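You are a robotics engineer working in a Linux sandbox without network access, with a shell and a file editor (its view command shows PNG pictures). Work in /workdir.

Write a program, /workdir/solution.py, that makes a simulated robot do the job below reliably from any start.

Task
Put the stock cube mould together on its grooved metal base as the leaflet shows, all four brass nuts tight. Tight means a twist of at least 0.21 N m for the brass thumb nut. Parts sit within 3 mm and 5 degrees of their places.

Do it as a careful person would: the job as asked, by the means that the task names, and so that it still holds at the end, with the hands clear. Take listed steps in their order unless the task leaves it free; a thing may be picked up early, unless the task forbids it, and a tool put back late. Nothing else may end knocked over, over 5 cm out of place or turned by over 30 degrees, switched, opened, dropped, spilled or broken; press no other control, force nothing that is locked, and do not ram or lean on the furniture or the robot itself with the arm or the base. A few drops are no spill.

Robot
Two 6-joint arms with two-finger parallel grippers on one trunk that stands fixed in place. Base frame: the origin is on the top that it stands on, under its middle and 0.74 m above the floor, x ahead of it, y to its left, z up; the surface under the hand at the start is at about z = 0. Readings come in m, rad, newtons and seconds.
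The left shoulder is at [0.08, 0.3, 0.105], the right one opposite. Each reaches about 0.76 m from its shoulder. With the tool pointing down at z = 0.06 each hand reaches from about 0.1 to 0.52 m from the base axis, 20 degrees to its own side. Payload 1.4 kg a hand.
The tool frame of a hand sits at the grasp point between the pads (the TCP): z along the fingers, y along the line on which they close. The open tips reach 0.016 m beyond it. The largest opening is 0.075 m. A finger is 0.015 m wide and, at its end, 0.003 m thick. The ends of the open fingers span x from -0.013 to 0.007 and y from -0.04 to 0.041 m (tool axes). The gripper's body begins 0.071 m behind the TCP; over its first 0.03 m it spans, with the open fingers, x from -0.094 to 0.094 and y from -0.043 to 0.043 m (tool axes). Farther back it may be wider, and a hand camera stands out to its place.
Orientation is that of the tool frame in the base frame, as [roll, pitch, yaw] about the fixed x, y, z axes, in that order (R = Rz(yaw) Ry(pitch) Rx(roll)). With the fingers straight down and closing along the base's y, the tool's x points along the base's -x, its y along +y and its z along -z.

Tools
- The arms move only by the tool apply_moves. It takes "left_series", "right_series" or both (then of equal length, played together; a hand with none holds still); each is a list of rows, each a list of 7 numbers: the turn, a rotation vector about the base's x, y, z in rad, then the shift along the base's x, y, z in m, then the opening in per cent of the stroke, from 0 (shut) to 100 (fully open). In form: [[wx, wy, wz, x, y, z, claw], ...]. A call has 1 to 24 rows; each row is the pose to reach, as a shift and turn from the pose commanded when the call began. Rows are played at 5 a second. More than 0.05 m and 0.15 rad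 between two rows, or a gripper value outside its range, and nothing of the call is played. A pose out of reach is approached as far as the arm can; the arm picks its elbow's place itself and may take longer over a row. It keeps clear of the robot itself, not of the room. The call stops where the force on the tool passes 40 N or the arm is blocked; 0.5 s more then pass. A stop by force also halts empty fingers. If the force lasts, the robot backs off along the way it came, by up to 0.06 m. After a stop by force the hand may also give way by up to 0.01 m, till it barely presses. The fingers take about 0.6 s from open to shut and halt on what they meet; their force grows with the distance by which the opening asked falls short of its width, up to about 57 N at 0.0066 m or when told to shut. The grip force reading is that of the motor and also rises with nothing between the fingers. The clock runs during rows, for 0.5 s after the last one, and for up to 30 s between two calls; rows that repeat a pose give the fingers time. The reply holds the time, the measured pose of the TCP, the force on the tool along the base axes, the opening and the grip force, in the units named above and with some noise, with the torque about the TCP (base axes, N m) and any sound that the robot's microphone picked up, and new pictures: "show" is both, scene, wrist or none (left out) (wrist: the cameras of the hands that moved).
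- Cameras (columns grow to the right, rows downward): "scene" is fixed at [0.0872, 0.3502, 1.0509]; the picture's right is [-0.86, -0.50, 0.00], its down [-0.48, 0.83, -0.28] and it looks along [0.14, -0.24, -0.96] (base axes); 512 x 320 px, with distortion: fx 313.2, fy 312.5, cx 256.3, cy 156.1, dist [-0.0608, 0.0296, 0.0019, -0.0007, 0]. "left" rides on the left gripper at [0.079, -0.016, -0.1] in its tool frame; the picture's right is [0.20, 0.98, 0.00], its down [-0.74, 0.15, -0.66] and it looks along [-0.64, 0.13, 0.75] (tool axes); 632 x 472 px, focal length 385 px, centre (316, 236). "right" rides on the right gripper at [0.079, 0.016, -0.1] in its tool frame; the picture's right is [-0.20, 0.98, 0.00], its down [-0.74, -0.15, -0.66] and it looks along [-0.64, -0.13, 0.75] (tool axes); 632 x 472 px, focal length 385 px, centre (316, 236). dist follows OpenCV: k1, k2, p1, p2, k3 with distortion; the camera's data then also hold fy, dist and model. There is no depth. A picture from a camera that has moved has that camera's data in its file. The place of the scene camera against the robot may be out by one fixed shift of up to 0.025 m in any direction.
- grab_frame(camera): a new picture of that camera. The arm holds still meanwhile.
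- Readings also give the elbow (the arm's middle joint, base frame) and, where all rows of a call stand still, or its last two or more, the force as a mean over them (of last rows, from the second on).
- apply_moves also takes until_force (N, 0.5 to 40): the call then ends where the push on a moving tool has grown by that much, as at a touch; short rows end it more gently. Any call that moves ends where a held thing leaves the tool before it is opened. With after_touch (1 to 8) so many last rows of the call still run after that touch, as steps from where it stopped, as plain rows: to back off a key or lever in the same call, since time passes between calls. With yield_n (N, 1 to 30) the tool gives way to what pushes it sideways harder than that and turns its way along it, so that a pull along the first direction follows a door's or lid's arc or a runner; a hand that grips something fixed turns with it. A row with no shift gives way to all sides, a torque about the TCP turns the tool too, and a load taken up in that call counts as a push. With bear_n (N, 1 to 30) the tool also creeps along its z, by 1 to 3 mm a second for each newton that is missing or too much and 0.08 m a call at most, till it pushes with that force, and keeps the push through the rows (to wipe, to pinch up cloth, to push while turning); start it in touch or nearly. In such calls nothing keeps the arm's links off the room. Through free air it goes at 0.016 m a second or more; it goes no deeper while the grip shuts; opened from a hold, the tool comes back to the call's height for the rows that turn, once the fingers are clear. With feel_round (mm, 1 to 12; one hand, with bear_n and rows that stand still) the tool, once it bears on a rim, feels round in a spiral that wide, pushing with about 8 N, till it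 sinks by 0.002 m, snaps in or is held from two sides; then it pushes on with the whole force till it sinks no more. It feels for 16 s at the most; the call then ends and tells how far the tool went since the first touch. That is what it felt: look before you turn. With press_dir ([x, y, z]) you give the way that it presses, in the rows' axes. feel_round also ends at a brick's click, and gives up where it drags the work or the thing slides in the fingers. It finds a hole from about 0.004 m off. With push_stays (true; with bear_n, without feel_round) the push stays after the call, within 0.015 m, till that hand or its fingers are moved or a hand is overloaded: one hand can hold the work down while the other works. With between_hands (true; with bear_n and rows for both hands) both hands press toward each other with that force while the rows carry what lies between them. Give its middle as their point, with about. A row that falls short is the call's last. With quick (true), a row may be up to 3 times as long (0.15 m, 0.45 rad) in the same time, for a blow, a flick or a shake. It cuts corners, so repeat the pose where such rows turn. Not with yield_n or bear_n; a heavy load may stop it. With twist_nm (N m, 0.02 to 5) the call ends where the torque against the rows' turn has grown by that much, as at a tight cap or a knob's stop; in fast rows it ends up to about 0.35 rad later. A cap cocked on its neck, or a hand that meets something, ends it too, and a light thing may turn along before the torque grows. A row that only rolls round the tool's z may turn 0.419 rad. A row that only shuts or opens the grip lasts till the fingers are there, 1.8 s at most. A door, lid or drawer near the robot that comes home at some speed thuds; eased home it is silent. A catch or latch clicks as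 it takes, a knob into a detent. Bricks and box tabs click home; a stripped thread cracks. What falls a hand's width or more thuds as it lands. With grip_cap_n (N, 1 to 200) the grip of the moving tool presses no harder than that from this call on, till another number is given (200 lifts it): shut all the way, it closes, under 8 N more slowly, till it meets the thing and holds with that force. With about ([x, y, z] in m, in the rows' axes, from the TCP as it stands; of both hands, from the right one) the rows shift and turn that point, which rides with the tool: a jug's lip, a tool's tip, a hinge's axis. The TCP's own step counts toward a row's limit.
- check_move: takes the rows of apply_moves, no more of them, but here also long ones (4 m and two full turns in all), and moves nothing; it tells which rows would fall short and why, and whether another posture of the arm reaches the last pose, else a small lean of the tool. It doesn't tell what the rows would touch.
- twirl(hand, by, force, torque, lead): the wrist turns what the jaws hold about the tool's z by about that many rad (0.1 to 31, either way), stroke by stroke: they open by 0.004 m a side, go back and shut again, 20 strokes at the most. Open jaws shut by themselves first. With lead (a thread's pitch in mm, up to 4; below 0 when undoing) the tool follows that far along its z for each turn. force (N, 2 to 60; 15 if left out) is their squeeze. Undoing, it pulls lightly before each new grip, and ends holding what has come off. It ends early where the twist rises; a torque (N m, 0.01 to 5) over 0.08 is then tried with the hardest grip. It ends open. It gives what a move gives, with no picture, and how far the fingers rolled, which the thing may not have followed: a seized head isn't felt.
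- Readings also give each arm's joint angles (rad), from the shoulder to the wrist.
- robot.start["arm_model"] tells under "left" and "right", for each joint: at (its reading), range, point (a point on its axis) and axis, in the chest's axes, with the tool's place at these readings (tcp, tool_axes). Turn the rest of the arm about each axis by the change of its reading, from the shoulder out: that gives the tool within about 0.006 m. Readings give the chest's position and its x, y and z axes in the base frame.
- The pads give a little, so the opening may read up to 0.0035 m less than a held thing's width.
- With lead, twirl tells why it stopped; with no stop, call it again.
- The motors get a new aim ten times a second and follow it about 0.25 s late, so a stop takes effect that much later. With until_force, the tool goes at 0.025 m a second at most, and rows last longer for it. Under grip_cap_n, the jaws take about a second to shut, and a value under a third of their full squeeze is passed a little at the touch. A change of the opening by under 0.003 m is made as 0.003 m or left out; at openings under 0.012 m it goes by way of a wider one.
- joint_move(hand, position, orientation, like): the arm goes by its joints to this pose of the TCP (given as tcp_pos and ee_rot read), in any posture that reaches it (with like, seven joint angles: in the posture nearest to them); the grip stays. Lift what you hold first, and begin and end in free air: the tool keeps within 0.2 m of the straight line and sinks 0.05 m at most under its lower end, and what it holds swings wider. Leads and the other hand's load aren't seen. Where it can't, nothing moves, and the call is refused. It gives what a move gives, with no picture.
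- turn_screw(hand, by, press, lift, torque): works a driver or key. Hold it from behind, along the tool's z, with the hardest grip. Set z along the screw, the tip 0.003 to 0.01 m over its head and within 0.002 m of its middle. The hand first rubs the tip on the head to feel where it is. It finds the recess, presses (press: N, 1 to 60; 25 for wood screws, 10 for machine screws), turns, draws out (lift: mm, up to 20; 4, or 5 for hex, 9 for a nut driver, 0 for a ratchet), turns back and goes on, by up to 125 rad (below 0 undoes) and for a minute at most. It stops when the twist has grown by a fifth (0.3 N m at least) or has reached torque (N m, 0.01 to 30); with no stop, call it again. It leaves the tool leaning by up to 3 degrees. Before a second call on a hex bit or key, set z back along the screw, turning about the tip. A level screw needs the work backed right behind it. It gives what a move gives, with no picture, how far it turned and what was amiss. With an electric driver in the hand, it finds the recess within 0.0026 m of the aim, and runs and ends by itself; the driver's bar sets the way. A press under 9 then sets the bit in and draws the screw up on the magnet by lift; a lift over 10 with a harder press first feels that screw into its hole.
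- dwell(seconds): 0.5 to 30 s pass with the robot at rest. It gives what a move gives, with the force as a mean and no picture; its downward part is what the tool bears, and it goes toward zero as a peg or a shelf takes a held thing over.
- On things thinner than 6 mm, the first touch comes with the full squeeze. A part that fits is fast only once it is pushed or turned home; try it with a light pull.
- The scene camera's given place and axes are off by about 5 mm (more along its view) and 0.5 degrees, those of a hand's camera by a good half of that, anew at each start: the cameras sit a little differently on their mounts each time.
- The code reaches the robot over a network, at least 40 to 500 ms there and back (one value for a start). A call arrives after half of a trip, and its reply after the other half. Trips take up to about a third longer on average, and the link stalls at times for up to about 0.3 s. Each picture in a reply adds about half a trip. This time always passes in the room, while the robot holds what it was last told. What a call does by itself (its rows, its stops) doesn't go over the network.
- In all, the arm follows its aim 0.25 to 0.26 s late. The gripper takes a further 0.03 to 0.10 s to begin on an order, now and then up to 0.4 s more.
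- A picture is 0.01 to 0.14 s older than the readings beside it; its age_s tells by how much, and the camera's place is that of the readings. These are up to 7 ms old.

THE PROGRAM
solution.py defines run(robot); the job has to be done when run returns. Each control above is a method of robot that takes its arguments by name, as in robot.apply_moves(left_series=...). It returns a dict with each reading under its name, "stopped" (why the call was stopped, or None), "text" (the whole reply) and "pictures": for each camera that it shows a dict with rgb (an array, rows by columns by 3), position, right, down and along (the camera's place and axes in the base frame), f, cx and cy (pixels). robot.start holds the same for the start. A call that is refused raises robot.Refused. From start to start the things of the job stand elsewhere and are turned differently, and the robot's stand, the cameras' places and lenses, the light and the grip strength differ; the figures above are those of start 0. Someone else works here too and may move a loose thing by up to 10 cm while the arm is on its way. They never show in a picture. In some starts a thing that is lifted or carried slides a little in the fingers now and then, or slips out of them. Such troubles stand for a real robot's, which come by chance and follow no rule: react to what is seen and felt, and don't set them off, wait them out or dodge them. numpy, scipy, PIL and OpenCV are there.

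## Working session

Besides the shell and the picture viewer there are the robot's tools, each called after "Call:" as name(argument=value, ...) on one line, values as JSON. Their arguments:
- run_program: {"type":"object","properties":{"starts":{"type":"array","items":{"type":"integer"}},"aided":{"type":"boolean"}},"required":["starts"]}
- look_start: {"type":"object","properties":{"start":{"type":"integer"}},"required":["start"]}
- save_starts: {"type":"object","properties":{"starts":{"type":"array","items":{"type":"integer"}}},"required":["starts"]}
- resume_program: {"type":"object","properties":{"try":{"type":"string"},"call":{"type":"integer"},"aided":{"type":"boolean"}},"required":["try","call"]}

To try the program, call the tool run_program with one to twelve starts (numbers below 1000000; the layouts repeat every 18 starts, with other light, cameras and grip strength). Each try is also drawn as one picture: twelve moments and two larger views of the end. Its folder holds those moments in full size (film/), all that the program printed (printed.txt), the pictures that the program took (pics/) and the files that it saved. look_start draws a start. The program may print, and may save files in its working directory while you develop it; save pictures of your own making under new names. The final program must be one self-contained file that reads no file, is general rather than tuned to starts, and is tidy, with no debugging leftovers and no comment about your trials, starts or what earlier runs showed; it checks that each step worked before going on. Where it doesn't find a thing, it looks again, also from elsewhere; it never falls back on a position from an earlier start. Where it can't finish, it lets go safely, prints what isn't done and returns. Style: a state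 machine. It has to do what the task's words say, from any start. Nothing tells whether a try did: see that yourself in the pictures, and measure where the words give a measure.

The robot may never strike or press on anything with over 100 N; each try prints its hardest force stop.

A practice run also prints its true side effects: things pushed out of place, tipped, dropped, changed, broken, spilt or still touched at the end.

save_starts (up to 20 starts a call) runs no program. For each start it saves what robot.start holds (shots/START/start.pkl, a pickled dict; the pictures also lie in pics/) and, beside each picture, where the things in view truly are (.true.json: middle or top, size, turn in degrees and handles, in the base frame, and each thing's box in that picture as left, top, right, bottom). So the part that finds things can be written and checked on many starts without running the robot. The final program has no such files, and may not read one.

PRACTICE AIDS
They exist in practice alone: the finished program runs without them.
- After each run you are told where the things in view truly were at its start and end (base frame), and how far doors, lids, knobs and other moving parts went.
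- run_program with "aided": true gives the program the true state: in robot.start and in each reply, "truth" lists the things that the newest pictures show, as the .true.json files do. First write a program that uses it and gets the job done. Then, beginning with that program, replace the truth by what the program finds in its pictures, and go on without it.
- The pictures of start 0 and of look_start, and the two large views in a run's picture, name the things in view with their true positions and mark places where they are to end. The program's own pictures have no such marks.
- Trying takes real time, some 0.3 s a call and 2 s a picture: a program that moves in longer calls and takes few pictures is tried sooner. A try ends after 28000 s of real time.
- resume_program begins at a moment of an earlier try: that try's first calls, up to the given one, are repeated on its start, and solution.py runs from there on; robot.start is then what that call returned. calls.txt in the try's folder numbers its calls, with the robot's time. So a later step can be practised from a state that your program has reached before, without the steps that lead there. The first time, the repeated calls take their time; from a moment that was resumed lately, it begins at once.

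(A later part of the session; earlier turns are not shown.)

```bash
cd /workdir && ls && ls dev src && wc -l src/*.py && diff -r src dev/src_026 && cmp solution.py dev/core.py && echo same
```

```text
dev
pics
runs
shots
solution.py
src
start0
dev:
__pycache__
a.png
b.png
bar.pkl
bar.png
base.pkl
base.png
bench.py
build.py
core.py
crack.pkl
crack.png
db.py
dbg.py
drop.py
drops.py
dv.py
ed.py
es.py
exp.py
ext.py
f1.py
fitarm.py
geo.py
h_left.png
h_scene.png
hs.py
ins.py
kin.py
lay.py
lead.py
lg.sh
lid.pkl
lid.png
lrack.pkl
lrack.png
m0.png
m1.png
meet.py
mk.sh
mkbench.py
mont.py
montage.py
ms.py
nf.py
pb.py
pd.py
pf.py
pg.py
ph.py
pl.py
pr.py
pr2.py
probe.py
prof.py
reach.py
rec.py
rp.py
sh.py
sl.py
sl2.py
smoke.py
src_020
src_022
src_025
src_026
sv.py
t1.py
t2.py
t3.py
t4.py
t5.py
t6.py
t7.py
t8.py
t9.py
truths.py
tw.py
u1.py
u2.py
u3.py
u4.py
u5.py
u6.py
unused.py
v1.py
v2.py
vis.py

src:
00_head.py
10_shapes.py
20_picture.py
30_belief.py
40_arm.py
50_table.py
55_hunt.py
60_plan.py
70_bench.py
74_fit.py
76_screw.py
80_job.py
   124 src/00_head.py
   249 src/10_shapes.py
   125 src/20_picture.py
   355 src/30_belief.py
   371 src/40_arm.py
   116 src/50_table.py
   101 src/55_hunt.py
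   252 src/60_plan.py
   420 src/70_bench.py
   132 src/74_fit.py
    78 src/76_screw.py
   183 src/80_job.py
  2506 total
same
```

```bash
cd /workdir && cat src/00_head.py src/10_shapes.py
```

```text
"""Puts the stock cube mould together: long slats, cross slats, lid, clamp bars, thumb nuts.

The arms are soft and their readings are off, so every part is steered by the hand cameras. Edge
models of the parts are fitted to the pictures, and one Kalman filter keeps the poses of all parts
together with the errors of the arms and the cameras. The job itself is the state machine in Job.
"""
import collections
import contextlib
import functools
import itertools

import cv2
import numpy as np
from scipy.spatial.transform import Rotation

SIDES = ("left", "right")
EX, EY, EZ = np.eye(3)


class Setback(Exception):
    """A step did not work out."""


class OutOfReach(Setback):
    """An arm can't get to a pose."""


class Lost(Setback):
    """A part isn't where it was thought to be."""

    def __init__(self, part):
        super().__init__(f"the {part.kind} isn't where it was")
        self.part = part


# ----------------------------------------------------------------------------------------------
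# Poses (4 x 4 matrices) and twists (shift first, then turn)
# ----------------------------------------------------------------------------------------------

def skew(v):
    return np.array([[0, -v[2], v[1]], [v[2], 0, -v[0]], [-v[1], v[0], 0]])


def turn(w):
    angle = np.sqrt(w[0] ** 2 + w[1] ** 2 + w[2] ** 2)
    if angle < 1e-12:
        return np.eye(3)
    k = skew(w) / angle
    return np.eye(3) + np.sin(angle) * k + (1 - np.cos(angle)) * k @ k


def turn_of(R):
    v = 0.5 * np.array([R[2, 1] - R[1, 2], R[0, 2] - R[2, 0], R[1, 0] - R[0, 1]])
    sine, cosine = np.linalg.norm(v), (np.trace(R) - 1) / 2
    if cosine < -0.9:
        return Rotation.from_matrix(R).as_rotvec()
    return v if sine < 1e-9 else v * np.arctan2(sine, cosine) / sine


def pose(R, p):
    T = np.eye(4)
    T[:3, :3], T[:3, 3] = R, p
    return T


def inverse(T):
    return pose(T[:3, :3].T, -T[:3, :3].T @ T[:3, 3])


def flat(x=0.0, y=0.0, z=0.0, yaw=0.0):
    return pose(turn(EZ * yaw), (x, y, z))


def step(twist):
    return pose(turn(twist[3:]), twist[:3])


def twist_of(T):
    return np.r_[T[:3, 3], turn_of(T[:3, :3])]


def adjoint(T):
    A = np.zeros((6, 6))
    A[:3, :3] = A[3:, 3:] = T[:3, :3]
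    A[:3, 3:] = skew(T[:3, 3]) @ T[:3, :3]
    return A


def apply(T, points):
    return np.asarray(points) @ T[:3, :3].T + T[:3, 3]


def shifted(T, shift):
    return pose(T[:3, :3], T[:3, 3] + shift)


def raised(T, height):
    return shifted(T, EZ * height)


def yaw_of(T):
    return np.arctan2(-T[0, 1], T[1, 1])


def wrap(angle, period=2 * np.pi):
    return (angle + period / 2) % period - period / 2


def tool_down(point, yaw=0.0, tilt=0.0):
    """Fingers down with the camera looking along yaw; tilt leans the wrist back toward the camera."""
    return pose(turn(EZ * yaw) @ turn(-EY * tilt) @ np.diag([-1.0, 1.0, -1.0]), point)


def tilt_of(T):
    return np.arccos(np.clip(T[2, 2], -1, 1))


def apart(A, B):
    return np.linalg.norm(A[:2, 3] - B[:2, 3])


def orthonormal(R):
    u, _, vt = np.linalg.svd(R)
    return u @ vt


# ----------------------------------------------------------------------------------------------
# Models of the parts: x along the part, z up, origin in the middle of the underside
# ----------------------------------------------------------------------------------------------

TABLE, GREY, GREEN, WOOD, ORANGE, BRASS, DARK = range(7)
PITCH = 0.030
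SLAT = 0.0025
BASE_TOP = 0.020
GROOVE_FLOOR = 0.012
GRID_TOP = 0.048
LID_SKIRT, LID_TOP = 0.007, 0.013
BAR_FLOOR = GRID_TOP - LID_SKIRT + LID_TOP
BAR_TOP = BAR_FLOOR + 0.012
STUD_X, STUD_Y, STUD_TOP = 0.060, 0.080, 0.078
RACK_FLOOR, RACK_TOP = 0.007, 0.0155
NUT_RADIUS, NUT_COLLAR, NUT_HEIGHT = 0.0134, 0.006, 0.016
NUT_START = STUD_TOP - 0.005
FINGER_TIP = 0.016
STUDS = [(x, y) for x in (-STUD_X, STUD_X) for y in (-STUD_Y, STUD_Y)]
# The leaflet's steps, each with its seats on the base.
LEAFLET = {"long slat": [flat(0, (k - 1.5) * PITCH, GROOVE_FLOOR) for k in range(4)],
           "cross slat": [flat((k - 2.5) * PITCH, 0, BASE_TOP, np.pi / 2) for k in range(6)],
           "lid": [flat(0, 0, GRID_TOP - LID_SKIRT)],
           "bar": [flat(x, 0, BAR_FLOOR, np.pi / 2) for x in (-STUD_X, STUD_X)],
           "nut": [flat(x, y, NUT_START) for x, y in STUDS]}


class Shape:
    """Points on a part's edges and the boxes that fill it.

    A row of edges holds the point, the edge's direction, the normals of the two faces that meet
    there and a weight. Posts are upright cylinders, whose outline depends on the eye.
    """

    def __init__(self, size=None, colour=GREY, spacing=0.004):
        self.size, self.colour, self.spacing = size, colour, spacing
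        self.edges = np.zeros((0, 13))
        self.solids = np.zeros((0, 2, 3))
        self.posts = []

    def edge(self, a, b, face, other=None, weight=1.0):
        a, b = np.array(a, float), np.array(b, float)
        length = np.linalg.norm(b - a)
        count = max(1, round(length / self.spacing))
        along = (np.arange(count)[:, None] + 0.5) / count
        rest = np.r_[(b - a) / length, face, face if other is None else other, weight]
        self.edges = np.vstack([self.edges, np.hstack([a + along * (b - a), np.tile(rest, (count, 1))])])

    def solid(self, low, high):
        self.solids = np.concatenate([self.solids, [[low, high]]])

    def box(self, low, high, foot=0.3, weight=1.0):
        self.solid(low, high)
        ends, axes = np.array([low, high], float), np.eye(3)
        for k, u, v in itertools.product(range(3), (0, 1), (0, 1)):
            i, j = (k + 1) % 3, (k + 2) % 3
            a = ends[0].copy()
            a[i], a[j] = ends[u, i], ends[v, j]
            b = a.copy()
            b[k] = ends[1, k]
            share = foot if k != 2 and a[2] == ends[0, 2] else 1.0
            if share:
                self.edge(a, b, axes[i] * (2 * u - 1), axes[j] * (2 * v - 1), weight * share)

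    def slot(self, half_length, y, half_width, z, weight=1.0):
        for sign in (-1, 1):
            side = y + sign * half_width
            self.edge((-half_length, side, z), (half_length, side, z), EZ, weight=weight)
            end = sign * half_length
            self.edge((end, y - half_width, z), (end, y + half_width, z), EZ, weight=2 * weight)

    def ring(self, x, y, z, radius, count, rim=True, face=EZ, weight=1.0):
        angle = np.arange(count) * 2 * np.pi / count
        out = np.c_[np.cos(angle), np.sin(angle), 0 * angle]
        faces = np.tile(face, (count, 1))
        rows = np.c_[(x, y, z) + radius * out, np.cross(EZ, out), faces, out if rim else faces, np.full(count, weight)]
        self.edges = np.vstack([self.edges, rows])

    def post(self, x, y, radius, low, high):
        self.posts.append((x, y, radius, low, high))
        for a, b in ((0.92, 0.38), (0.7, 0.7), (0.38, 0.92))[(0 if radius > 0.01 else 1):(3 if radius > 0.01 else 2)]:
            self.solid((x - a * radius, y - b * radius, low), (x + a * radius, y + b * radius, high))

    def facing(self, eye):
        """The edge rows that are turned toward an eye (given in the part's frame)."""
        sight = eye - self.edges[:, :3]
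        sight /= np.linalg.norm(sight, axis=1)[:, None]
        cosine = np.maximum((sight * self.edges[:, 6:9]).sum(1), (sight * self.edges[:, 9:12]).sum(1))
        rows = [self.edges[cosine > 0.03]]
        for x, y, radius, low, high in self.posts:
            dx, dy = eye[0] - x, eye[1] - y
            if np.hypot(dx, dy) > 1.2 * radius:
                z = np.arange(low + 0.002, high - 0.001, self.spacing)
                for sign in (-1, 1):
                    angle = np.arctan2(dy, dx) + sign * np.arccos(radius / np.hypot(dx, dy))
                    row = np.tile(np.r_[x + radius * np.cos(angle), y + radius * np.sin(angle), 0, EZ, EZ, EZ, 1], (len(z), 1))
                    row[:, 2] = z
                    rows.append(row)
        return np.vstack(rows)

    def hides(self, points, eye):
        """Which points (in the part's frame) it hides from the eye."""
        if not len(self.solids) or not len(points):
            return np.zeros(len(points), bool)
        ray = eye - points
        ray = np.where(np.abs(ray) < 1e-9, 1e-9, ray)[:, None]
        one = (self.solids[None, :, 0] + 0.0003 - points[:, None]) / ray
        two = (self.solids[None, :, 1] - 0.0003 - points[:, None]) / ray
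        enter, leave = np.minimum(one, two).max(2), np.maximum(one, two).min(2)
        return ((leave > np.maximum(enter, 0.004)) & (enter < 1)).any(1)

    def outline(self):
        """Points on the edges of the box round the part."""
        length, width, height = self.size
        return np.array([(x, y, z) for x in np.linspace(-length / 2, length / 2, int(length / 0.025) + 2)
                         for y in np.linspace(-width / 2, width / 2, int(width / 0.025) + 2) for z in (0, height)])

    def gap(self, points):
        """How far points (in the part's frame) are from its boxes."""
        out = np.maximum(self.solids[None, :, 0] - points[:, None], points[:, None] - self.solids[None, :, 1])
        return (np.linalg.norm(np.maximum(out, 0), axis=2) + np.minimum(out.max(2), 0)).min(1)


def base_shape():
    shape = Shape((0.22, 0.19, BASE_TOP))
    shape.box((-0.11, -0.095, 0), (0.11, 0.095, BASE_TOP), foot=0.15)
    for k in range(4):
        shape.slot(0.0905, (k - 1.5) * PITCH, 0.003, BASE_TOP, 0.7)
    for x, y in STUDS:
        shape.post(x, y, 0.004, BASE_TOP + 0.006, STUD_TOP)
        shape.ring(x, y, STUD_TOP, 0.004, 10)
    return shape


def slat_shape(half_length, height, notches, upward, colour):
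    """A slat with notches that open upward or downward."""
    shape = Shape((2 * half_length, 2 * SLAT, height), colour, 0.003)
    mouth, back = (height, 0.0) if upward else (0.0, height)
    out = EZ if upward else -EZ
    root, chamfer = mouth - 0.0145 * out[2], 0.0013
    centres = (np.arange(notches) - (notches - 1) / 2) * PITCH
    marks = np.r_[-half_length, np.c_[centres - 0.003, centres + 0.003].ravel(), half_length]
    shape.solid((-half_length, -SLAT, min(root, back)), (half_length, SLAT, max(root, back)))
    for a, b in zip(marks[::2], marks[1::2]):
        inner = root - 0.001 * out[2]
        shape.solid((a, -SLAT, min(inner, mouth)), (b, SLAT, max(inner, mouth)))
        cut = [chamfer * (abs(x) < half_length) for x in (a, b)]
        for side in (-1, 1):
            shape.edge((a + cut[0], side * SLAT, mouth), (b - cut[1], side * SLAT, mouth), out, side * EY)
        for x, sign, c in ((a, -1, cut[0]), (b, 1, cut[1])):
            shape.edge((x - sign * c, -SLAT, mouth), (x - sign * c, SLAT, mouth), out, out if c else sign * EX)
            for side in (-1, 1):
                y = side * SLAT
                shape.edge((x, y, root if c else back), (x, y, mouth - c * out[2]), sign * EX, side * EY)
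    for side in (-1, 1):
        y = side * SLAT
        shape.edge((-half_length, y, back), (half_length, y, back), -out, side * EY)
        shape.edge((side * half_length, -SLAT, back), (side * half_length, SLAT, back), -out, side * EX, 2.0)
        for x in centres:
            shape.edge((x - 0.003, y, root), (x + 0.003, y, root), out, side * EY)
    return shape


def rack_shape(half_length, half_width, slots, pitch, slot_length):
    shape = Shape((2 * half_length, 2 * half_width, RACK_TOP), WOOD)
    shape.box((-half_length, -half_width, 0), (half_length, half_width, RACK_TOP), foot=0.15)
    shape.slots = (np.arange(slots) - (slots - 1) / 2) * pitch
    for y in shape.slots:
        shape.slot(slot_length / 2 + 0.001, y, 0.0033, RACK_TOP, 0.3)
    return shape


def lid_shape():
    shape = Shape((0.191, 0.131, LID_TOP), GREEN)
    shape.box((-0.0955, -0.0655, 0), (0.0955, 0.0655, LID_TOP - 0.0005))
    shape.box((-0.0228, -0.0067, LID_TOP), (0.0228, 0.0067, 0.0345), weight=0.7)
    return shape


def bar_shape():
    shape = Shape((0.19, 0.024, 0.012), WOOD, 0.003)
    shape.box((-0.095, -0.012, 0), (0.095, 0.012, 0.0118))
    for x in (-STUD_Y, STUD_Y):
        shape.ring(x, 0, 0.012, 0.0055, 14, rim=False, weight=0.7)
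    return shape


def nut_shape():
    shape = Shape((2 * NUT_RADIUS, 2 * NUT_RADIUS, NUT_HEIGHT), BRASS, 0.002)
    shape.post(0, 0, NUT_RADIUS, NUT_COLLAR, NUT_HEIGHT)
    shape.solid((-0.007, -0.007, 0), (0.007, 0.007, NUT_COLLAR + 0.001))
    shape.ring(0, 0, NUT_HEIGHT, NUT_RADIUS, 48)
    shape.ring(0, 0, NUT_COLLAR, NUT_RADIUS, 48, face=-EZ, weight=0.5)
    shape.ring(0, 0, NUT_HEIGHT, 0.0043, 18, rim=False)
    shape.ring(0, 0, 0, 0.0043, 18, rim=False, face=-EZ)
    shape.ring(0, 0, 0, 0.008, 28, rim=False, face=-EZ, weight=0.5)
    return shape


# A finger's corners in tool axes, with y counted outward from its pad.
FINGER = dict(tip=(0.0056, 0.0001, 0.016), tip_out=(0.0059, 0.0027, 0.0159), knee=(0.0059, 0.0077, -0.0113),
              root_out=(0.0062, 0.0216, -0.045), root=(0.0057, 0.0026, -0.045), heel=(-0.0074, -0.0001, 0.0145),
              back=(-0.0459, 0.0019, -0.03))


def finger_point(corner, side, opening):
    return np.array([corner[0], side * (opening / 2 + corner[1]), corner[2]])


def fingers_shape(opening):
    shape = Shape(colour=DARK, spacing=0.002)
    for side in (-1, 1):
        at = {name: finger_point(corner, side, opening) for name, corner in FINGER.items()}
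        for a, b, face, weight in (("tip", "tip_out", EX, 3), ("tip_out", "knee", EX, 1), ("knee", "root_out", EX, 0.3),
                                   ("tip", "root", side * EY, 0.5), ("tip", "heel", -side * EY, 1),
                                   ("heel", "back", -side * EY, 0.5)):
            shape.edge(at[a], at[b], face, weight=weight)
    return shape


def finger_hulls(opening):
    """Convex pieces that cover both fingers as the hand's camera sees them."""
    point = [FINGER[name] for name in ("tip", "tip_out", "heel", "knee")]
    knee = [FINGER["knee"], (0.006, 0.001, -0.0113), (-0.031, 0.001, -0.0113), (-0.031, 0.0077, -0.0113)]
    root = [(0.007, 0.002, -0.062), (0.007, 0.03, -0.058), (-0.075, 0.002, -0.062), (-0.075, 0.03, -0.062)]
    return [np.array([finger_point(corner, side, opening) for corner in piece])
            for side in (-1, 1) for piece in (point + knee, knee + root)]


def gripper_points(opening, camera):
    """Points on the outside of the fingers, the gripper's body and the camera, in tool axes."""
    points = []
    for z in np.r_[0.016:-0.02:-0.006, -0.03:-0.072:-0.01]:
        back = np.interp(-z, (-0.0145, 0.03, 0.071), (-0.0074, -0.046, -0.09))
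        thick = np.interp(-z, (-0.016, 0.0113, 0.045), (0.003, 0.0077, 0.0216))
        for x in np.linspace(back, 0.006, int((0.006 - back) / 0.012) + 2):
            points += [(x, side * min(opening / 2 + y, 0.046), z) for side in (-1, 1) for y in (0, thick)]
    points += itertools.product(np.linspace(-0.094, 0.04, 8), np.linspace(-0.043, 0.043, 5), (-0.071,))
    points += itertools.product((-0.094, 0.04), (-0.043, 0, 0.043), (-0.1, -0.16))
    points += itertools.product((0.055, 0.08, 0.105), camera[1] + np.array([-0.023, 0, 0.023]), (-0.083, -0.13))
    return np.array(points)


SHAPES = {"base": base_shape(), "long rack": rack_shape(0.1003, 0.0602, 4, 0.030, 0.18),
          "cross rack": rack_shape(0.0705, 0.096, 6, 0.032, 0.12), "long slat": slat_shape(0.09, 0.036, 6, True, GREY),
          "cross slat": slat_shape(0.06, 0.028, 4, False, ORANGE), "lid": lid_shape(), "bar": bar_shape(),
          "nut": nut_shape()}
```

```bash
cd /workdir && cat src/20_picture.py src/30_belief.py
```

```text
# ----------------------------------------------------------------------------------------------
# Pictures: projection, edges and colours
# ----------------------------------------------------------------------------------------------

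# Colours as log(red / green) and log(blue / green), with their spread.
COLOURS = {TABLE: (-0.18, 0.19, 0.07), GREY: (0.0, 0.0, 0.06), GREEN: (-0.50, -0.35, 0.16), WOOD: (0.26, -0.36, 0.13),
           ORANGE: (0.52, -0.92, 0.20), BRASS: (0.20, -0.78, 0.17)}


class Picture:
    def __init__(self, data):
        self.rgb = np.ascontiguousarray(data["rgb"])
        self.height, self.width = self.rgb.shape[:2]
        self.focal = np.array([data["f"], data.get("fy", data["f"])], float)
        self.centre = np.array([data["cx"], data["cy"]], float) - 0.5
        self.dist = None if data.get("dist") is None else np.array(data["dist"], float)
        self.place = pose(orthonormal(np.array([data["right"], data["down"], data["along"]], float).T), data["position"])
        self.log = np.log(cv2.GaussianBlur(self.rgb.astype(np.float32), (0, 0), 0.7) + 12)
        self.free = np.ones((self.height, self.width), np.uint8)
        self._colours = self._edge_maps = None

    def pixels(self, points):
        xy = points[..., :2] / np.maximum(points[..., 2:], 1e-3)
        if self.dist is not None:
            k1, k2, p1, p2, k3 = self.dist[:5]
            x, y = xy[..., 0], xy[..., 1]
            r = np.minimum(x * x + y * y, 2.0)
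            scale = 1 + r * (k1 + r * (k2 + r * k3))
            xy = np.stack([x * scale + 2 * p1 * x * y + p2 * (r + 2 * x * x),
                           y * scale + p1 * (r + 2 * y * y) + 2 * p2 * x * y], -1)
        return xy * self.focal + self.centre

    def lookup(self, image, pixels, outside=0):
        """Values of an image at these pixels."""
        u, v = np.clip(pixels[..., 0], -9, 9999).round().astype(int), np.clip(pixels[..., 1], -9, 9999).round().astype(int)
        inside = (u >= 2) & (v >= 2) & (u < self.width - 2) & (v < self.height - 2)
        values = image[v * inside, u * inside]
        return np.where(inside.reshape(inside.shape + (1,) * (image.ndim - 2)), values, outside)

    def block(self, points, margin):
        """Takes the outline of these points (camera axes) out of the picture."""
        hull = cv2.convexHull(np.clip(self.pixels(points), -3000, 3000).astype(np.int32))
        cv2.fillConvexPoly(self.free, hull, 0)
        cv2.polylines(self.free, [hull], True, 0, 2 * margin)

    def project(self, points, directions):
        """Pixels of edge points (camera axes), the edges' normals there, and how little they are foreshortened."""
        pixels = self.pixels(points)
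        along = self.pixels(points + 1e-4 * directions) - pixels
        length = np.linalg.norm(along, axis=1) + 1e-12
        return pixels, np.c_[-along[:, 1], along[:, 0]] / length[:, None], length * points[:, 2] / self.focal[0] / 1e-4

    def contrast(self, pixels, normals, reach):
        """How fast the picture changes across each model edge, at offsets half a pixel apart."""
        across = np.arange(-reach - 1, reach + 1.01, 0.5)
        line = (pixels[:, None] + across[None, :, None] * normals[:, None]).astype(np.float32)
        along = np.c_[normals[:, 1], -normals[:, 0]].astype(np.float32)[:, None]
        profile = sum(cv2.remap(self.log, line + shift * along, None, cv2.INTER_LINEAR, borderMode=cv2.BORDER_REPLICATE)
                      for shift in (-2, -1, 0, 1, 2)) / 5
        return np.sqrt(((profile[:, 2:] - profile[:, :-2]) ** 2).mean(2))

    def nearest(self, pixels, normals, reach):
        """For each model edge and each half pixel across it, the offset of the nearest picture edge and how clear it is."""
        slope = self.contrast(pixels, normals, reach)
        middle, index = slope[:, 1:-1], np.arange(4 * reach + 1)
        peaks = (middle >= slope[:, :-2]) & (middle > slope[:, 2:]) & (middle > 0.016)
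        before = np.maximum.accumulate(np.where(peaks, index, -999), 1)
        after = np.minimum.accumulate(np.where(peaks, index, 999)[:, ::-1], 1)[:, ::-1]
        best = np.where(index - before < after - index, before, after)
        return best / 2 - reach, np.clip((np.take_along_axis(middle, np.clip(best, 0, index[-1]), 1) - 0.006) / 0.022, 0, 1)

    def snap(self, pixels, normals, reach):
        """Looks across each model edge for a picture edge; gives its offset and how clear it is (0 to 1)."""
        slope = self.contrast(pixels, normals, reach)
        middle, offsets = slope[:, 1:-1], np.arange(-reach, reach + 0.01, 0.5)
        merit = np.minimum(middle, 0.05) ** 0.5 * middle ** 0.15 * np.exp(-0.5 * (offsets / (0.6 * reach)) ** 2)
        merit *= (middle >= slope[:, :-2]) & (middle > slope[:, 2:])
        row, best = np.arange(len(merit)), merit.argmax(1)
        before, peak, after = slope[row, best], slope[row, best + 1], slope[row, best + 2]
        offset = offsets[best] + 0.25 * np.clip((before - after) / np.minimum(before - 2 * peak + after, -1e-9), -1, 1)
        return offset, np.where(merit[row, best] > 0, np.clip((peak - 0.006) / 0.022, 0, 1), 0)

    def edge_distances(self, left_out=0):
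        """For 12 directions of the normal, the distance from each pixel to the nearest such edge, in quarter pixels."""
        smooth = cv2.GaussianBlur(self.log, (0, 0), 1.0)
        gx, gy = cv2.Sobel(smooth, cv2.CV_32F, 1, 0) / 8, cv2.Sobel(smooth, cv2.CV_32F, 0, 1) / 8
        channel = (gx * gx + gy * gy).argmax(2)[..., None]
        gx, gy = (np.take_along_axis(g, channel, 2)[..., 0] for g in (gx, gy))
        edges = cv2.Canny((gx * 1e4).astype(np.int16), (gy * 1e4).astype(np.int16), 110, 190, L2gradient=True) > 255 * left_out
        angle = np.arctan2(gy, gx)
        others = (np.uint8(~(edges & (np.abs(wrap(angle - k * np.pi / 12, np.pi)) < 0.26))) for k in range(12))
        return np.stack([cv2.convertScaleAbs(cv2.distanceTransform(other, cv2.DIST_L2, 3), alpha=4) for other in others], -1)

    def edge_maps(self):
        if self._edge_maps is None:
            self._edge_maps = self.edge_distances()
        return self._edge_maps

    def hits(self, distances, pixels, angles, width):
        """From 0 to 1: how near these pixels are to edges whose normals have these angles."""
        u = np.clip(pixels[..., 0], 0, self.width - 1).round().astype(int)
        v = np.clip(pixels[..., 1], 0, self.height - 1).round().astype(int)
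        return np.exp(distances[v, u, np.round(angles * 12 / np.pi).astype(int) % 12] / (-4 * width))

    def colours(self):
        """For each pixel, the shares of the colour classes; all zero where it can't be told."""
        if self._colours is None:
            log = np.log(cv2.GaussianBlur(self.rgb.astype(np.float32), (0, 0), 0.6) + 6)
            chroma = np.stack([log[..., 0] - log[..., 1], log[..., 2] - log[..., 1]], -1)
            light = log.mean(2)
            table = np.array(COLOURS[TABLE][:2])
            cast, level = table, np.median(light)
            blue = (np.linalg.norm(chroma - table, axis=2) < 0.15) & (self.free > 0)
            if blue.mean() > 0.04:
                cast, level = np.median(chroma[blue], 0), np.median(light[blue])
            chroma -= np.clip(0.7 * (cast - table), -0.06, 0.06).astype(np.float32)
            cost = np.stack([np.linalg.norm(chroma - np.float32(c[:2]), axis=2) / c[2] for c in COLOURS.values()], -1)
            share = 1 / (1 + cost ** 2) ** 3
            share /= share.sum(2, keepdims=True)
            dark = np.clip((level - 0.25 - light) / 0.25, 0, 1) * (share[..., GREY] + 0.5 * share[..., TABLE])
            share = np.concatenate([share * (1 - dark[..., None]), dark[..., None]], 2)
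            self._colours = (share * self.free[..., None]).astype(np.float16)
        return self._colours


# ----------------------------------------------------------------------------------------------
# What the robot believes: a tree of frames whose errors share one Kalman filter
# ----------------------------------------------------------------------------------------------

STATES = 256


def spread(shift, angle):
    """Standard deviations of a pose, from those of its shifts (m) and turns (rad)."""
    return np.r_[np.broadcast_to(shift, 3), np.broadcast_to(angle, 3)]


def lying(shift, yaw):
    return spread((shift, shift, 0.0001), (0.0005, 0.0005, yaw))


class Frame:
    """A camera or a part, placed relative to its parent (None is the base frame)."""

    def __init__(self, belief, kind=None):
        self.belief, self.kind, self.shape = belief, kind, SHAPES.get(kind)
        self.states = belief.enrol(self, 6)
        self.parent, self.local, self.seat = None, None, None

    def put(self, parent, local, deviation):
        self.parent, self.local = parent, local
        self.belief.reset(self.states, deviation)

    def loosen(self, deviation):
        self.belief.covariance[self.states, self.states] += np.diag(deviation ** 2)

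    def nudge(self, change):
        if self.local is not None:
            self.local = self.local @ step(change)

    def save(self):
        return self.local

    def restore(self, local):
        self.local = local

    def pose(self):
        return self.local if self.parent is None else self.parent.pose() @ self.local

    def sensitivity(self):
        """The twist (base frame) that each of the filter's states gives this frame."""
        twists = np.zeros((6, STATES)) if self.parent is None else self.parent.sensitivity()
        twists[:, self.states] = adjoint(self.pose())
        return twists

    def root(self):
        """The rack or base that a part is in, or else the part itself."""
        return self.parent if isinstance(self.parent, Frame) else self

    def on_table(self):
        """Whether a part is known to rest on the table, right way up."""
        return self.parent is None and self.local is not None and tilt_of(self.local) < 0.1 and self.local[2, 3] < 0.004


class Match:
    """How well a part's model agreed with a picture."""

    def __init__(self, points=0.0, edges=0.0):
        self.points, self.edges = points, edges

    @staticmethod
    def of(matches):
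        points = sum(match.points for match in matches)
        return Match(points, sum(match.points * match.edges for match in matches) / max(points, 1e-6))

    def share(self):
        return self.edges * self.points / (self.points + 8)

    def evidence(self):
        return self.points * (self.edges - 0.45)

    def good(self, share=0.5, points=12):
        return self.points >= points and self.edges >= share


class Belief:
    def __init__(self):
        self.covariance = np.zeros((STATES, STATES))
        self.members, self.parts, self.used = [], [], 0
        self.random = np.random.default_rng(0)

    def enrol(self, member, count):
        self.used += count
        states = slice(self.used - count, self.used)
        self.members.append((member, states))
        return states

    def part(self, kind):
        self.parts.append(Frame(self, kind))
        return self.parts[-1]

    def known(self, *kinds):
        return [part for part in self.parts if part.root().local is not None and (not kinds or part.kind in kinds)]

    def family(self, part):
        return [other for other in self.parts if other.root() is part.root()]

    def reset(self, states, deviation):
        self.covariance[states, :] = self.covariance[:, states] = 0
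        self.covariance[states, states] = np.diag(np.asarray(deviation) ** 2)

    def nudge(self, change):
        for member, states in self.members:
            member.nudge(change[states])

    def doubt(self, frame, other):
        """Standard deviations of a frame's pose (in its own axes) as seen from another frame."""
        twists = adjoint(inverse(frame.pose())) @ (frame.sensitivity() - other.sensitivity())
        return np.sqrt(np.maximum(np.diag(twists @ self.covariance @ twists.T), 0))

    def unhidden(self, points, eye):
        """Which points (base frame) no known part hides from the eye."""
        clear = np.ones(len(points), bool)
        for part in self.known():
            into = inverse(part.pose())
            local, origin = apply(into, points), apply(into, eye)
            ray = local - origin
            low, high = part.shape.solids[:, 0].min(0), part.shape.solids[:, 1].max(0)
            with np.errstate(divide="ignore", invalid="ignore"):
                one, two = (low - origin) / ray, (high - origin) / ray
            enter = np.minimum(one, two).max(1)
            near = np.flatnonzero(clear & (np.maximum(one, two).min(1) > enter) & (enter < 1))
            clear[near] = ~part.shape.hides(local[near], origin)
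        return clear

    def save(self):
        return [member.save() for member, _ in self.members], self.covariance.copy()

    def restore(self, saved):
        for (member, _), mean in zip(self.members, saved[0]):
            member.restore(mean)
        self.covariance = saved[1].copy()

    def settle_on(self, options, attempt, least=0.0):
        """Attempts each option from the present belief. Keeps what came of the best, if its merit is over the least."""
        before = self.save()
        best = (least, before)
        for option in options:
            if (merit := attempt(option)) > best[0]:
                best = (merit, self.save())
            self.restore(before)
        self.restore(best[1])
        return best[0] > least

    def learn(self, picture, camera, parts):
        """Fits the parts to a picture and updates the filter; gives their matches."""
        fit = Fit(self, picture, camera, parts, np.zeros(STATES))
        guess = fit.search() if fit.reach > 3 else fit.best_of([fit.origin, *fit.swarm(fit.origin)])
        change = fit.gain @ guess
        self.nudge(change)
        fit = Fit(self, picture, camera, parts, -change)
        guess, information, matches = fit.refine(fit.origin, (3, 2, 2, 2))
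        self.nudge(fit.gain @ guess - change)
        self.covariance -= fit.gain @ (np.eye(len(guess)) - np.linalg.inv(information)) @ fit.gain.T
        self.covariance = (self.covariance + self.covariance.T) / 2
        return dict(zip(parts, matches))

    def observe(self, picture, camera, parts, need, doubts=(), may_hide=None):
        """Learns from a picture if each group of parts in need agrees with it; gives their matches, or None.

        While they agree poorly, each of the doubts (frames with added deviations) is tried in turn.
        """
        before, best = self.save(), None
        for count, doubt in enumerate(({}, *doubts)):
            self.restore(before)
            for frame, deviation in doubt.items():
                frame.loosen(deviation)
            matches = self.learn(picture, camera, parts)
            groups = [Match.of([matches[part] for part in group]) for group in need]
            merit = np.mean([match.share() for match in [Match.of(matches.values()), *groups]])
            if best is None or merit > best[0] + 0.025:
                best = (merit, groups, self.save())
            if all(match.good(0.68 if count else 0.8, 0) or match.points < 8 for match in best[1]):
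                break
        agreed = all(match.good() or may_hide in group and match.points < 45 for group, match in zip(need, best[1]))
        self.restore(best[2] if agreed else before)
        return best[1] if agreed else None


class Fit:
    """The fit of some parts to one picture.

    Its unknowns are a vector with a standard normal prior, which basis turns into a twist of each
    part relative to the camera, and gain into a change of the filter's states.
    """

    def __init__(self, belief, picture, camera, parts, mean):
        self.belief, self.picture, self.parts = belief, picture, parts
        self.eye = camera.pose()
        own = camera.sensitivity()
        self.world = [part.pose() for part in parts]
        self.seen = [inverse(self.eye) @ T for T in self.world]
        twists = np.vstack([adjoint(inverse(T)) @ (part.sensitivity() - own) for T, part in zip(self.world, parts)])
        values, vectors = np.linalg.eigh(twists @ belief.covariance @ twists.T)
        values, vectors = np.sqrt(values[values > 1e-11]), vectors[:, values > 1e-11]
        self.basis = (vectors * values).reshape(len(parts), 6, -1)
        self.gain = belief.covariance @ twists.T @ (vectors / values)
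        self.offset = (twists @ mean).reshape(-1, 6)
        self.origin = -(vectors / values).T @ self.offset.ravel()
        rows = [part.shape.facing(inverse(M)[:3, 3]) for part, M in zip(parts, self.seen)]
        self.owner = np.concatenate([np.full(len(r), k) for k, r in enumerate(rows)])
        self.rows = np.vstack(rows)
        points, directions = self.placed(np.array(self.world))
        clear = belief.unhidden(points, self.eye[:3, 3])
        points, directions = self.placed(np.array(self.seen))
        pixels, self.normals, length = picture.project(points, directions)
        size = np.array([picture.width, picture.height])
        keep = clear & (points[:, 2] > 0.03) & (length > 0.15) & (np.abs(pixels - size / 2) < size / 2 + 60).all(1)
        self.rows, self.owner, self.normals = self.rows[keep], self.owner[keep], self.normals[keep]
        self.reach, self.stride = 0.0, 1 + len(self.rows) // 350
        if keep.any():
            slopes = self.slopes(np.array(self.seen), points[keep], self.normals, slice(None))
            self.reach = np.percentile(np.linalg.norm(slopes, axis=1), 80)

    def poses(self, guess):
        return np.array([M @ step(twist) for M, twist in zip(self.seen, self.offset + self.basis @ guess)])

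    def placed(self, poses, some=slice(None)):
        T, rows = poses[self.owner[some]], self.rows[some]
        return (np.einsum("nij,nj->ni", T[:, :3, :3], rows[:, :3]) + T[:, :3, 3],
                np.einsum("nij,nj->ni", T[:, :3, :3], rows[:, 3:6]))

    def slopes(self, poses, points, normals, some):
        """How far each unknown moves each edge point across its edge, in pixels."""
        pull = np.c_[normals, -(normals * points[:, :2]).sum(1) / points[:, 2]] * self.picture.focal[0] / points[:, 2:]
        pull = np.einsum("nij,ni->nj", poses[self.owner[some], :3, :3], pull)
        twist = np.c_[pull, np.cross(self.rows[some, :3], pull)]
        return np.einsum("ni,nij->nj", twist, self.basis[self.owner[some]])

    def refine(self, guess, reaches, stride=1):
        """Pulls the model onto the nearest edges; gives the unknowns, their information and the matches."""
        information, matches = np.eye(len(guess)), [Match() for _ in self.parts]
        for reach in reaches:
            poses = self.poses(guess)
            some = np.arange(0, len(self.rows), stride)
            points, directions = self.placed(poses, some)
            pixels, normals, _ = self.picture.project(points, directions)
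            free = self.picture.lookup(self.picture.free, pixels) > 0
            if free.sum() < 6:
                break
            some, points, pixels, normals = some[free], points[free], pixels[free], normals[free]
            offset, clarity = self.picture.snap(pixels, normals, reach)
            slopes = self.slopes(poses, points, normals, some)
            weight = self.rows[some, 12] * clarity ** 2 / (1 + (offset / (0.35 * reach + 0.2)) ** 2) ** 2
            count = np.bincount(self.owner[some], self.rows[some, 12], len(self.parts))
            # The errors along one part's edges go together, so many points count for little more than some.
            weight *= stride / (1.0 + 0.5 * reach) ** 2 / (1 + stride * count[self.owner[some]] / 150)
            information = np.eye(len(guess)) + slopes.T @ (slopes * weight[:, None])
            guess = guess + np.linalg.solve(information, slopes.T @ (weight * offset) - guess)
            hits = np.bincount(self.owner[some], self.rows[some, 12] * clarity * np.exp(-0.5 * offset ** 2), len(self.parts))
            matches = [Match(stride * n, h / max(n, 1e-6)) for n, h in zip(count, hits)]
        return guess, information, matches

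    def swarm(self, centre, count=250):
        """Lets many guesses round one slide onto edges at once, in a linear model; gives the best different ends."""
        poses, some = self.poses(centre), np.arange(0, len(self.rows), self.stride)
        points, directions = self.placed(poses, some)
        pixels, normals, _ = self.picture.project(points, directions)
        free = self.picture.lookup(self.picture.free, pixels) > 0
        if free.sum() < 6:
            return []
        some, reach = some[free], int(np.clip(3.5 * self.reach, 8, 40))
        offsets, clarities = self.picture.nearest(pixels[free], normals[free], reach)
        slopes = self.slopes(poses, points[free], normals[free], some)
        axes = np.linalg.svd(slopes, full_matrices=False)[2][:14]
        slopes, middle, size = slopes @ axes.T, axes @ centre, len(axes)
        products = (slopes[:, :, None] * slopes[:, None]).reshape(len(some), -1)
        scatter = self.belief.random.uniform(0.05, 0.6, (count, 1)) * reach / max(self.reach, 2.5)
        moves = scatter * self.belief.random.normal(size=(count, size))
        for width in np.geomspace(reach / 2.5, 1.5, 10):
            shifts = moves @ slopes.T
            at = np.arange(len(some)), np.clip(2 * (shifts + reach) + 0.5, 0, 4 * reach).astype(int)
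            gaps, clarity = offsets[at] - shifts, clarities[at] * self.rows[some, 12]
            weight = clarity / (1 + (gaps / width) ** 2) ** 2 / width ** 2
            moves += np.linalg.solve(np.eye(size) + (weight @ products).reshape(-1, size, size),
                                     ((weight * gaps) @ slopes - middle - moves)[..., None])[..., 0]
        merit = (clarity * np.exp(-0.4 * gaps ** 2)).sum(1) / self.rows[some, 12].sum() - 0.001 * ((middle + moves) ** 2).sum(1)
        ends = []
        while len(ends) < 3 and merit.max() > 0:
            ends.append(centre + moves[merit.argmax()] @ axes)
            merit[np.abs(shifts - shifts[merit.argmax()]).mean(1) < 0.7] = 0
        return ends

    def best_of(self, starts):
        """Refines each start; gives the end that lies best on the picture's edges."""
        ends = []
        for start in starts:
            guess, _, matches = self.refine(start, (5, 3, 2, 2), self.stride)
            ends.append((Match.of(matches).share() - 0.002 * guess @ guess, guess))
        return max(ends, key=lambda end: end[0])[1]

    def spots(self):
        """Points on and round the parts that lie on the table, with the colours they should show."""
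        owners, points, colours = [], [], []
        for k, part in enumerate(self.parts):
            if part.on_table():
                length, width, height = part.shape.size
                angle = np.arange(24) * np.pi / 12
                ring = np.c_[np.cos(angle), np.sin(angle)]
                if part.kind != "nut":
                    ring /= np.abs(ring).max(1, keepdims=True)
                half = np.array([length, width]) / 2
                spots = np.r_[np.c_[ring * (half - min(0.005, width / 3)), np.full(24, height)],
                              np.c_[ring * (half + 0.008), np.zeros(24)]]
                clear = self.belief.unhidden(apply(self.world[k], spots), self.eye[:3, 3])
                owners += [k] * clear.sum()
                points += list(spots[clear])
                colours += list(np.repeat([part.shape.colour, TABLE], 24)[clear])
        return np.array(owners, int), np.reshape(points, (-1, 3)), np.array(colours, int)

    def pixels_of(self, guesses, owners, points):
        """The pixels of some points of the parts, for each of many guesses."""
        pixels = np.zeros((len(guesses), len(points), 2))
        for k in np.unique(owners):
            twists = self.offset[k] + guesses @ self.basis[k].T
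            moved = points[owners == k] @ Rotation.from_rotvec(twists[:, 3:]).as_matrix().transpose(0, 2, 1) + twists[:, None, :3]
            pixels[:, owners == k] = self.picture.pixels(apply(self.seen[k], moved))
        return pixels

    def search(self):
        """Tries many guesses from the prior, then refines the most promising ones."""
        picture, random = self.picture, self.belief.random
        count = np.bincount(self.owner)[self.owner]
        chance = self.rows[:, 12] / np.sqrt(count)
        some = random.choice(len(self.rows), min(200, len(self.rows)), False, chance / chance.sum())
        angles, spots = np.arctan2(self.normals[some, 1], self.normals[some, 0]), self.spots()

        def colour_merit(guesses):
            if not len(spots[0]):
                return np.zeros(len(guesses))
            shares = picture.lookup(picture.colours(), self.pixels_of(guesses, *spots[:2])).astype(float)
            right = np.take_along_axis(shares, spots[2][None, :, None], 2)[..., 0]
            return right.sum(1) / (shares.sum((1, 2)) + 3)

        def merit(guesses, width):
            pixels = self.pixels_of(guesses, self.owner[some], self.rows[some, :3])
            free = picture.lookup(picture.free, pixels)
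            hits = picture.hits(picture.edge_maps(), pixels, angles, width) * free
            return hits.sum(1) / (free.sum(1) + 12) + 0.6 * colour_merit(guesses) - 0.002 * (guesses ** 2).sum(1)

        guesses = random.normal(size=(800, len(self.origin))) * random.uniform(0.2, 1.5, (800, 1))
        for width, scatter in ((max(4.0, self.reach / 3), 0.35), (max(3.0, self.reach / 6), 0.15)):
            best = guesses[np.argsort(-merit(guesses, width))[:30]]
            guesses = np.r_[best, np.repeat(best, 16, 0) + random.normal(size=(480, len(self.origin))) * scatter]
        starts = np.r_[guesses[np.argsort(-merit(guesses, 3.0))[[0, 1, 3, 8, 20, 50]]], [self.origin]]
        ends = np.array([self.refine(guess, (10, 7, 5, 3, 3), self.stride)[0] for guess in starts])
        ends = ends[np.argsort(-merit(ends, 1.5))]
        return self.best_of([*ends[:2], *self.swarm(ends[0])])
```

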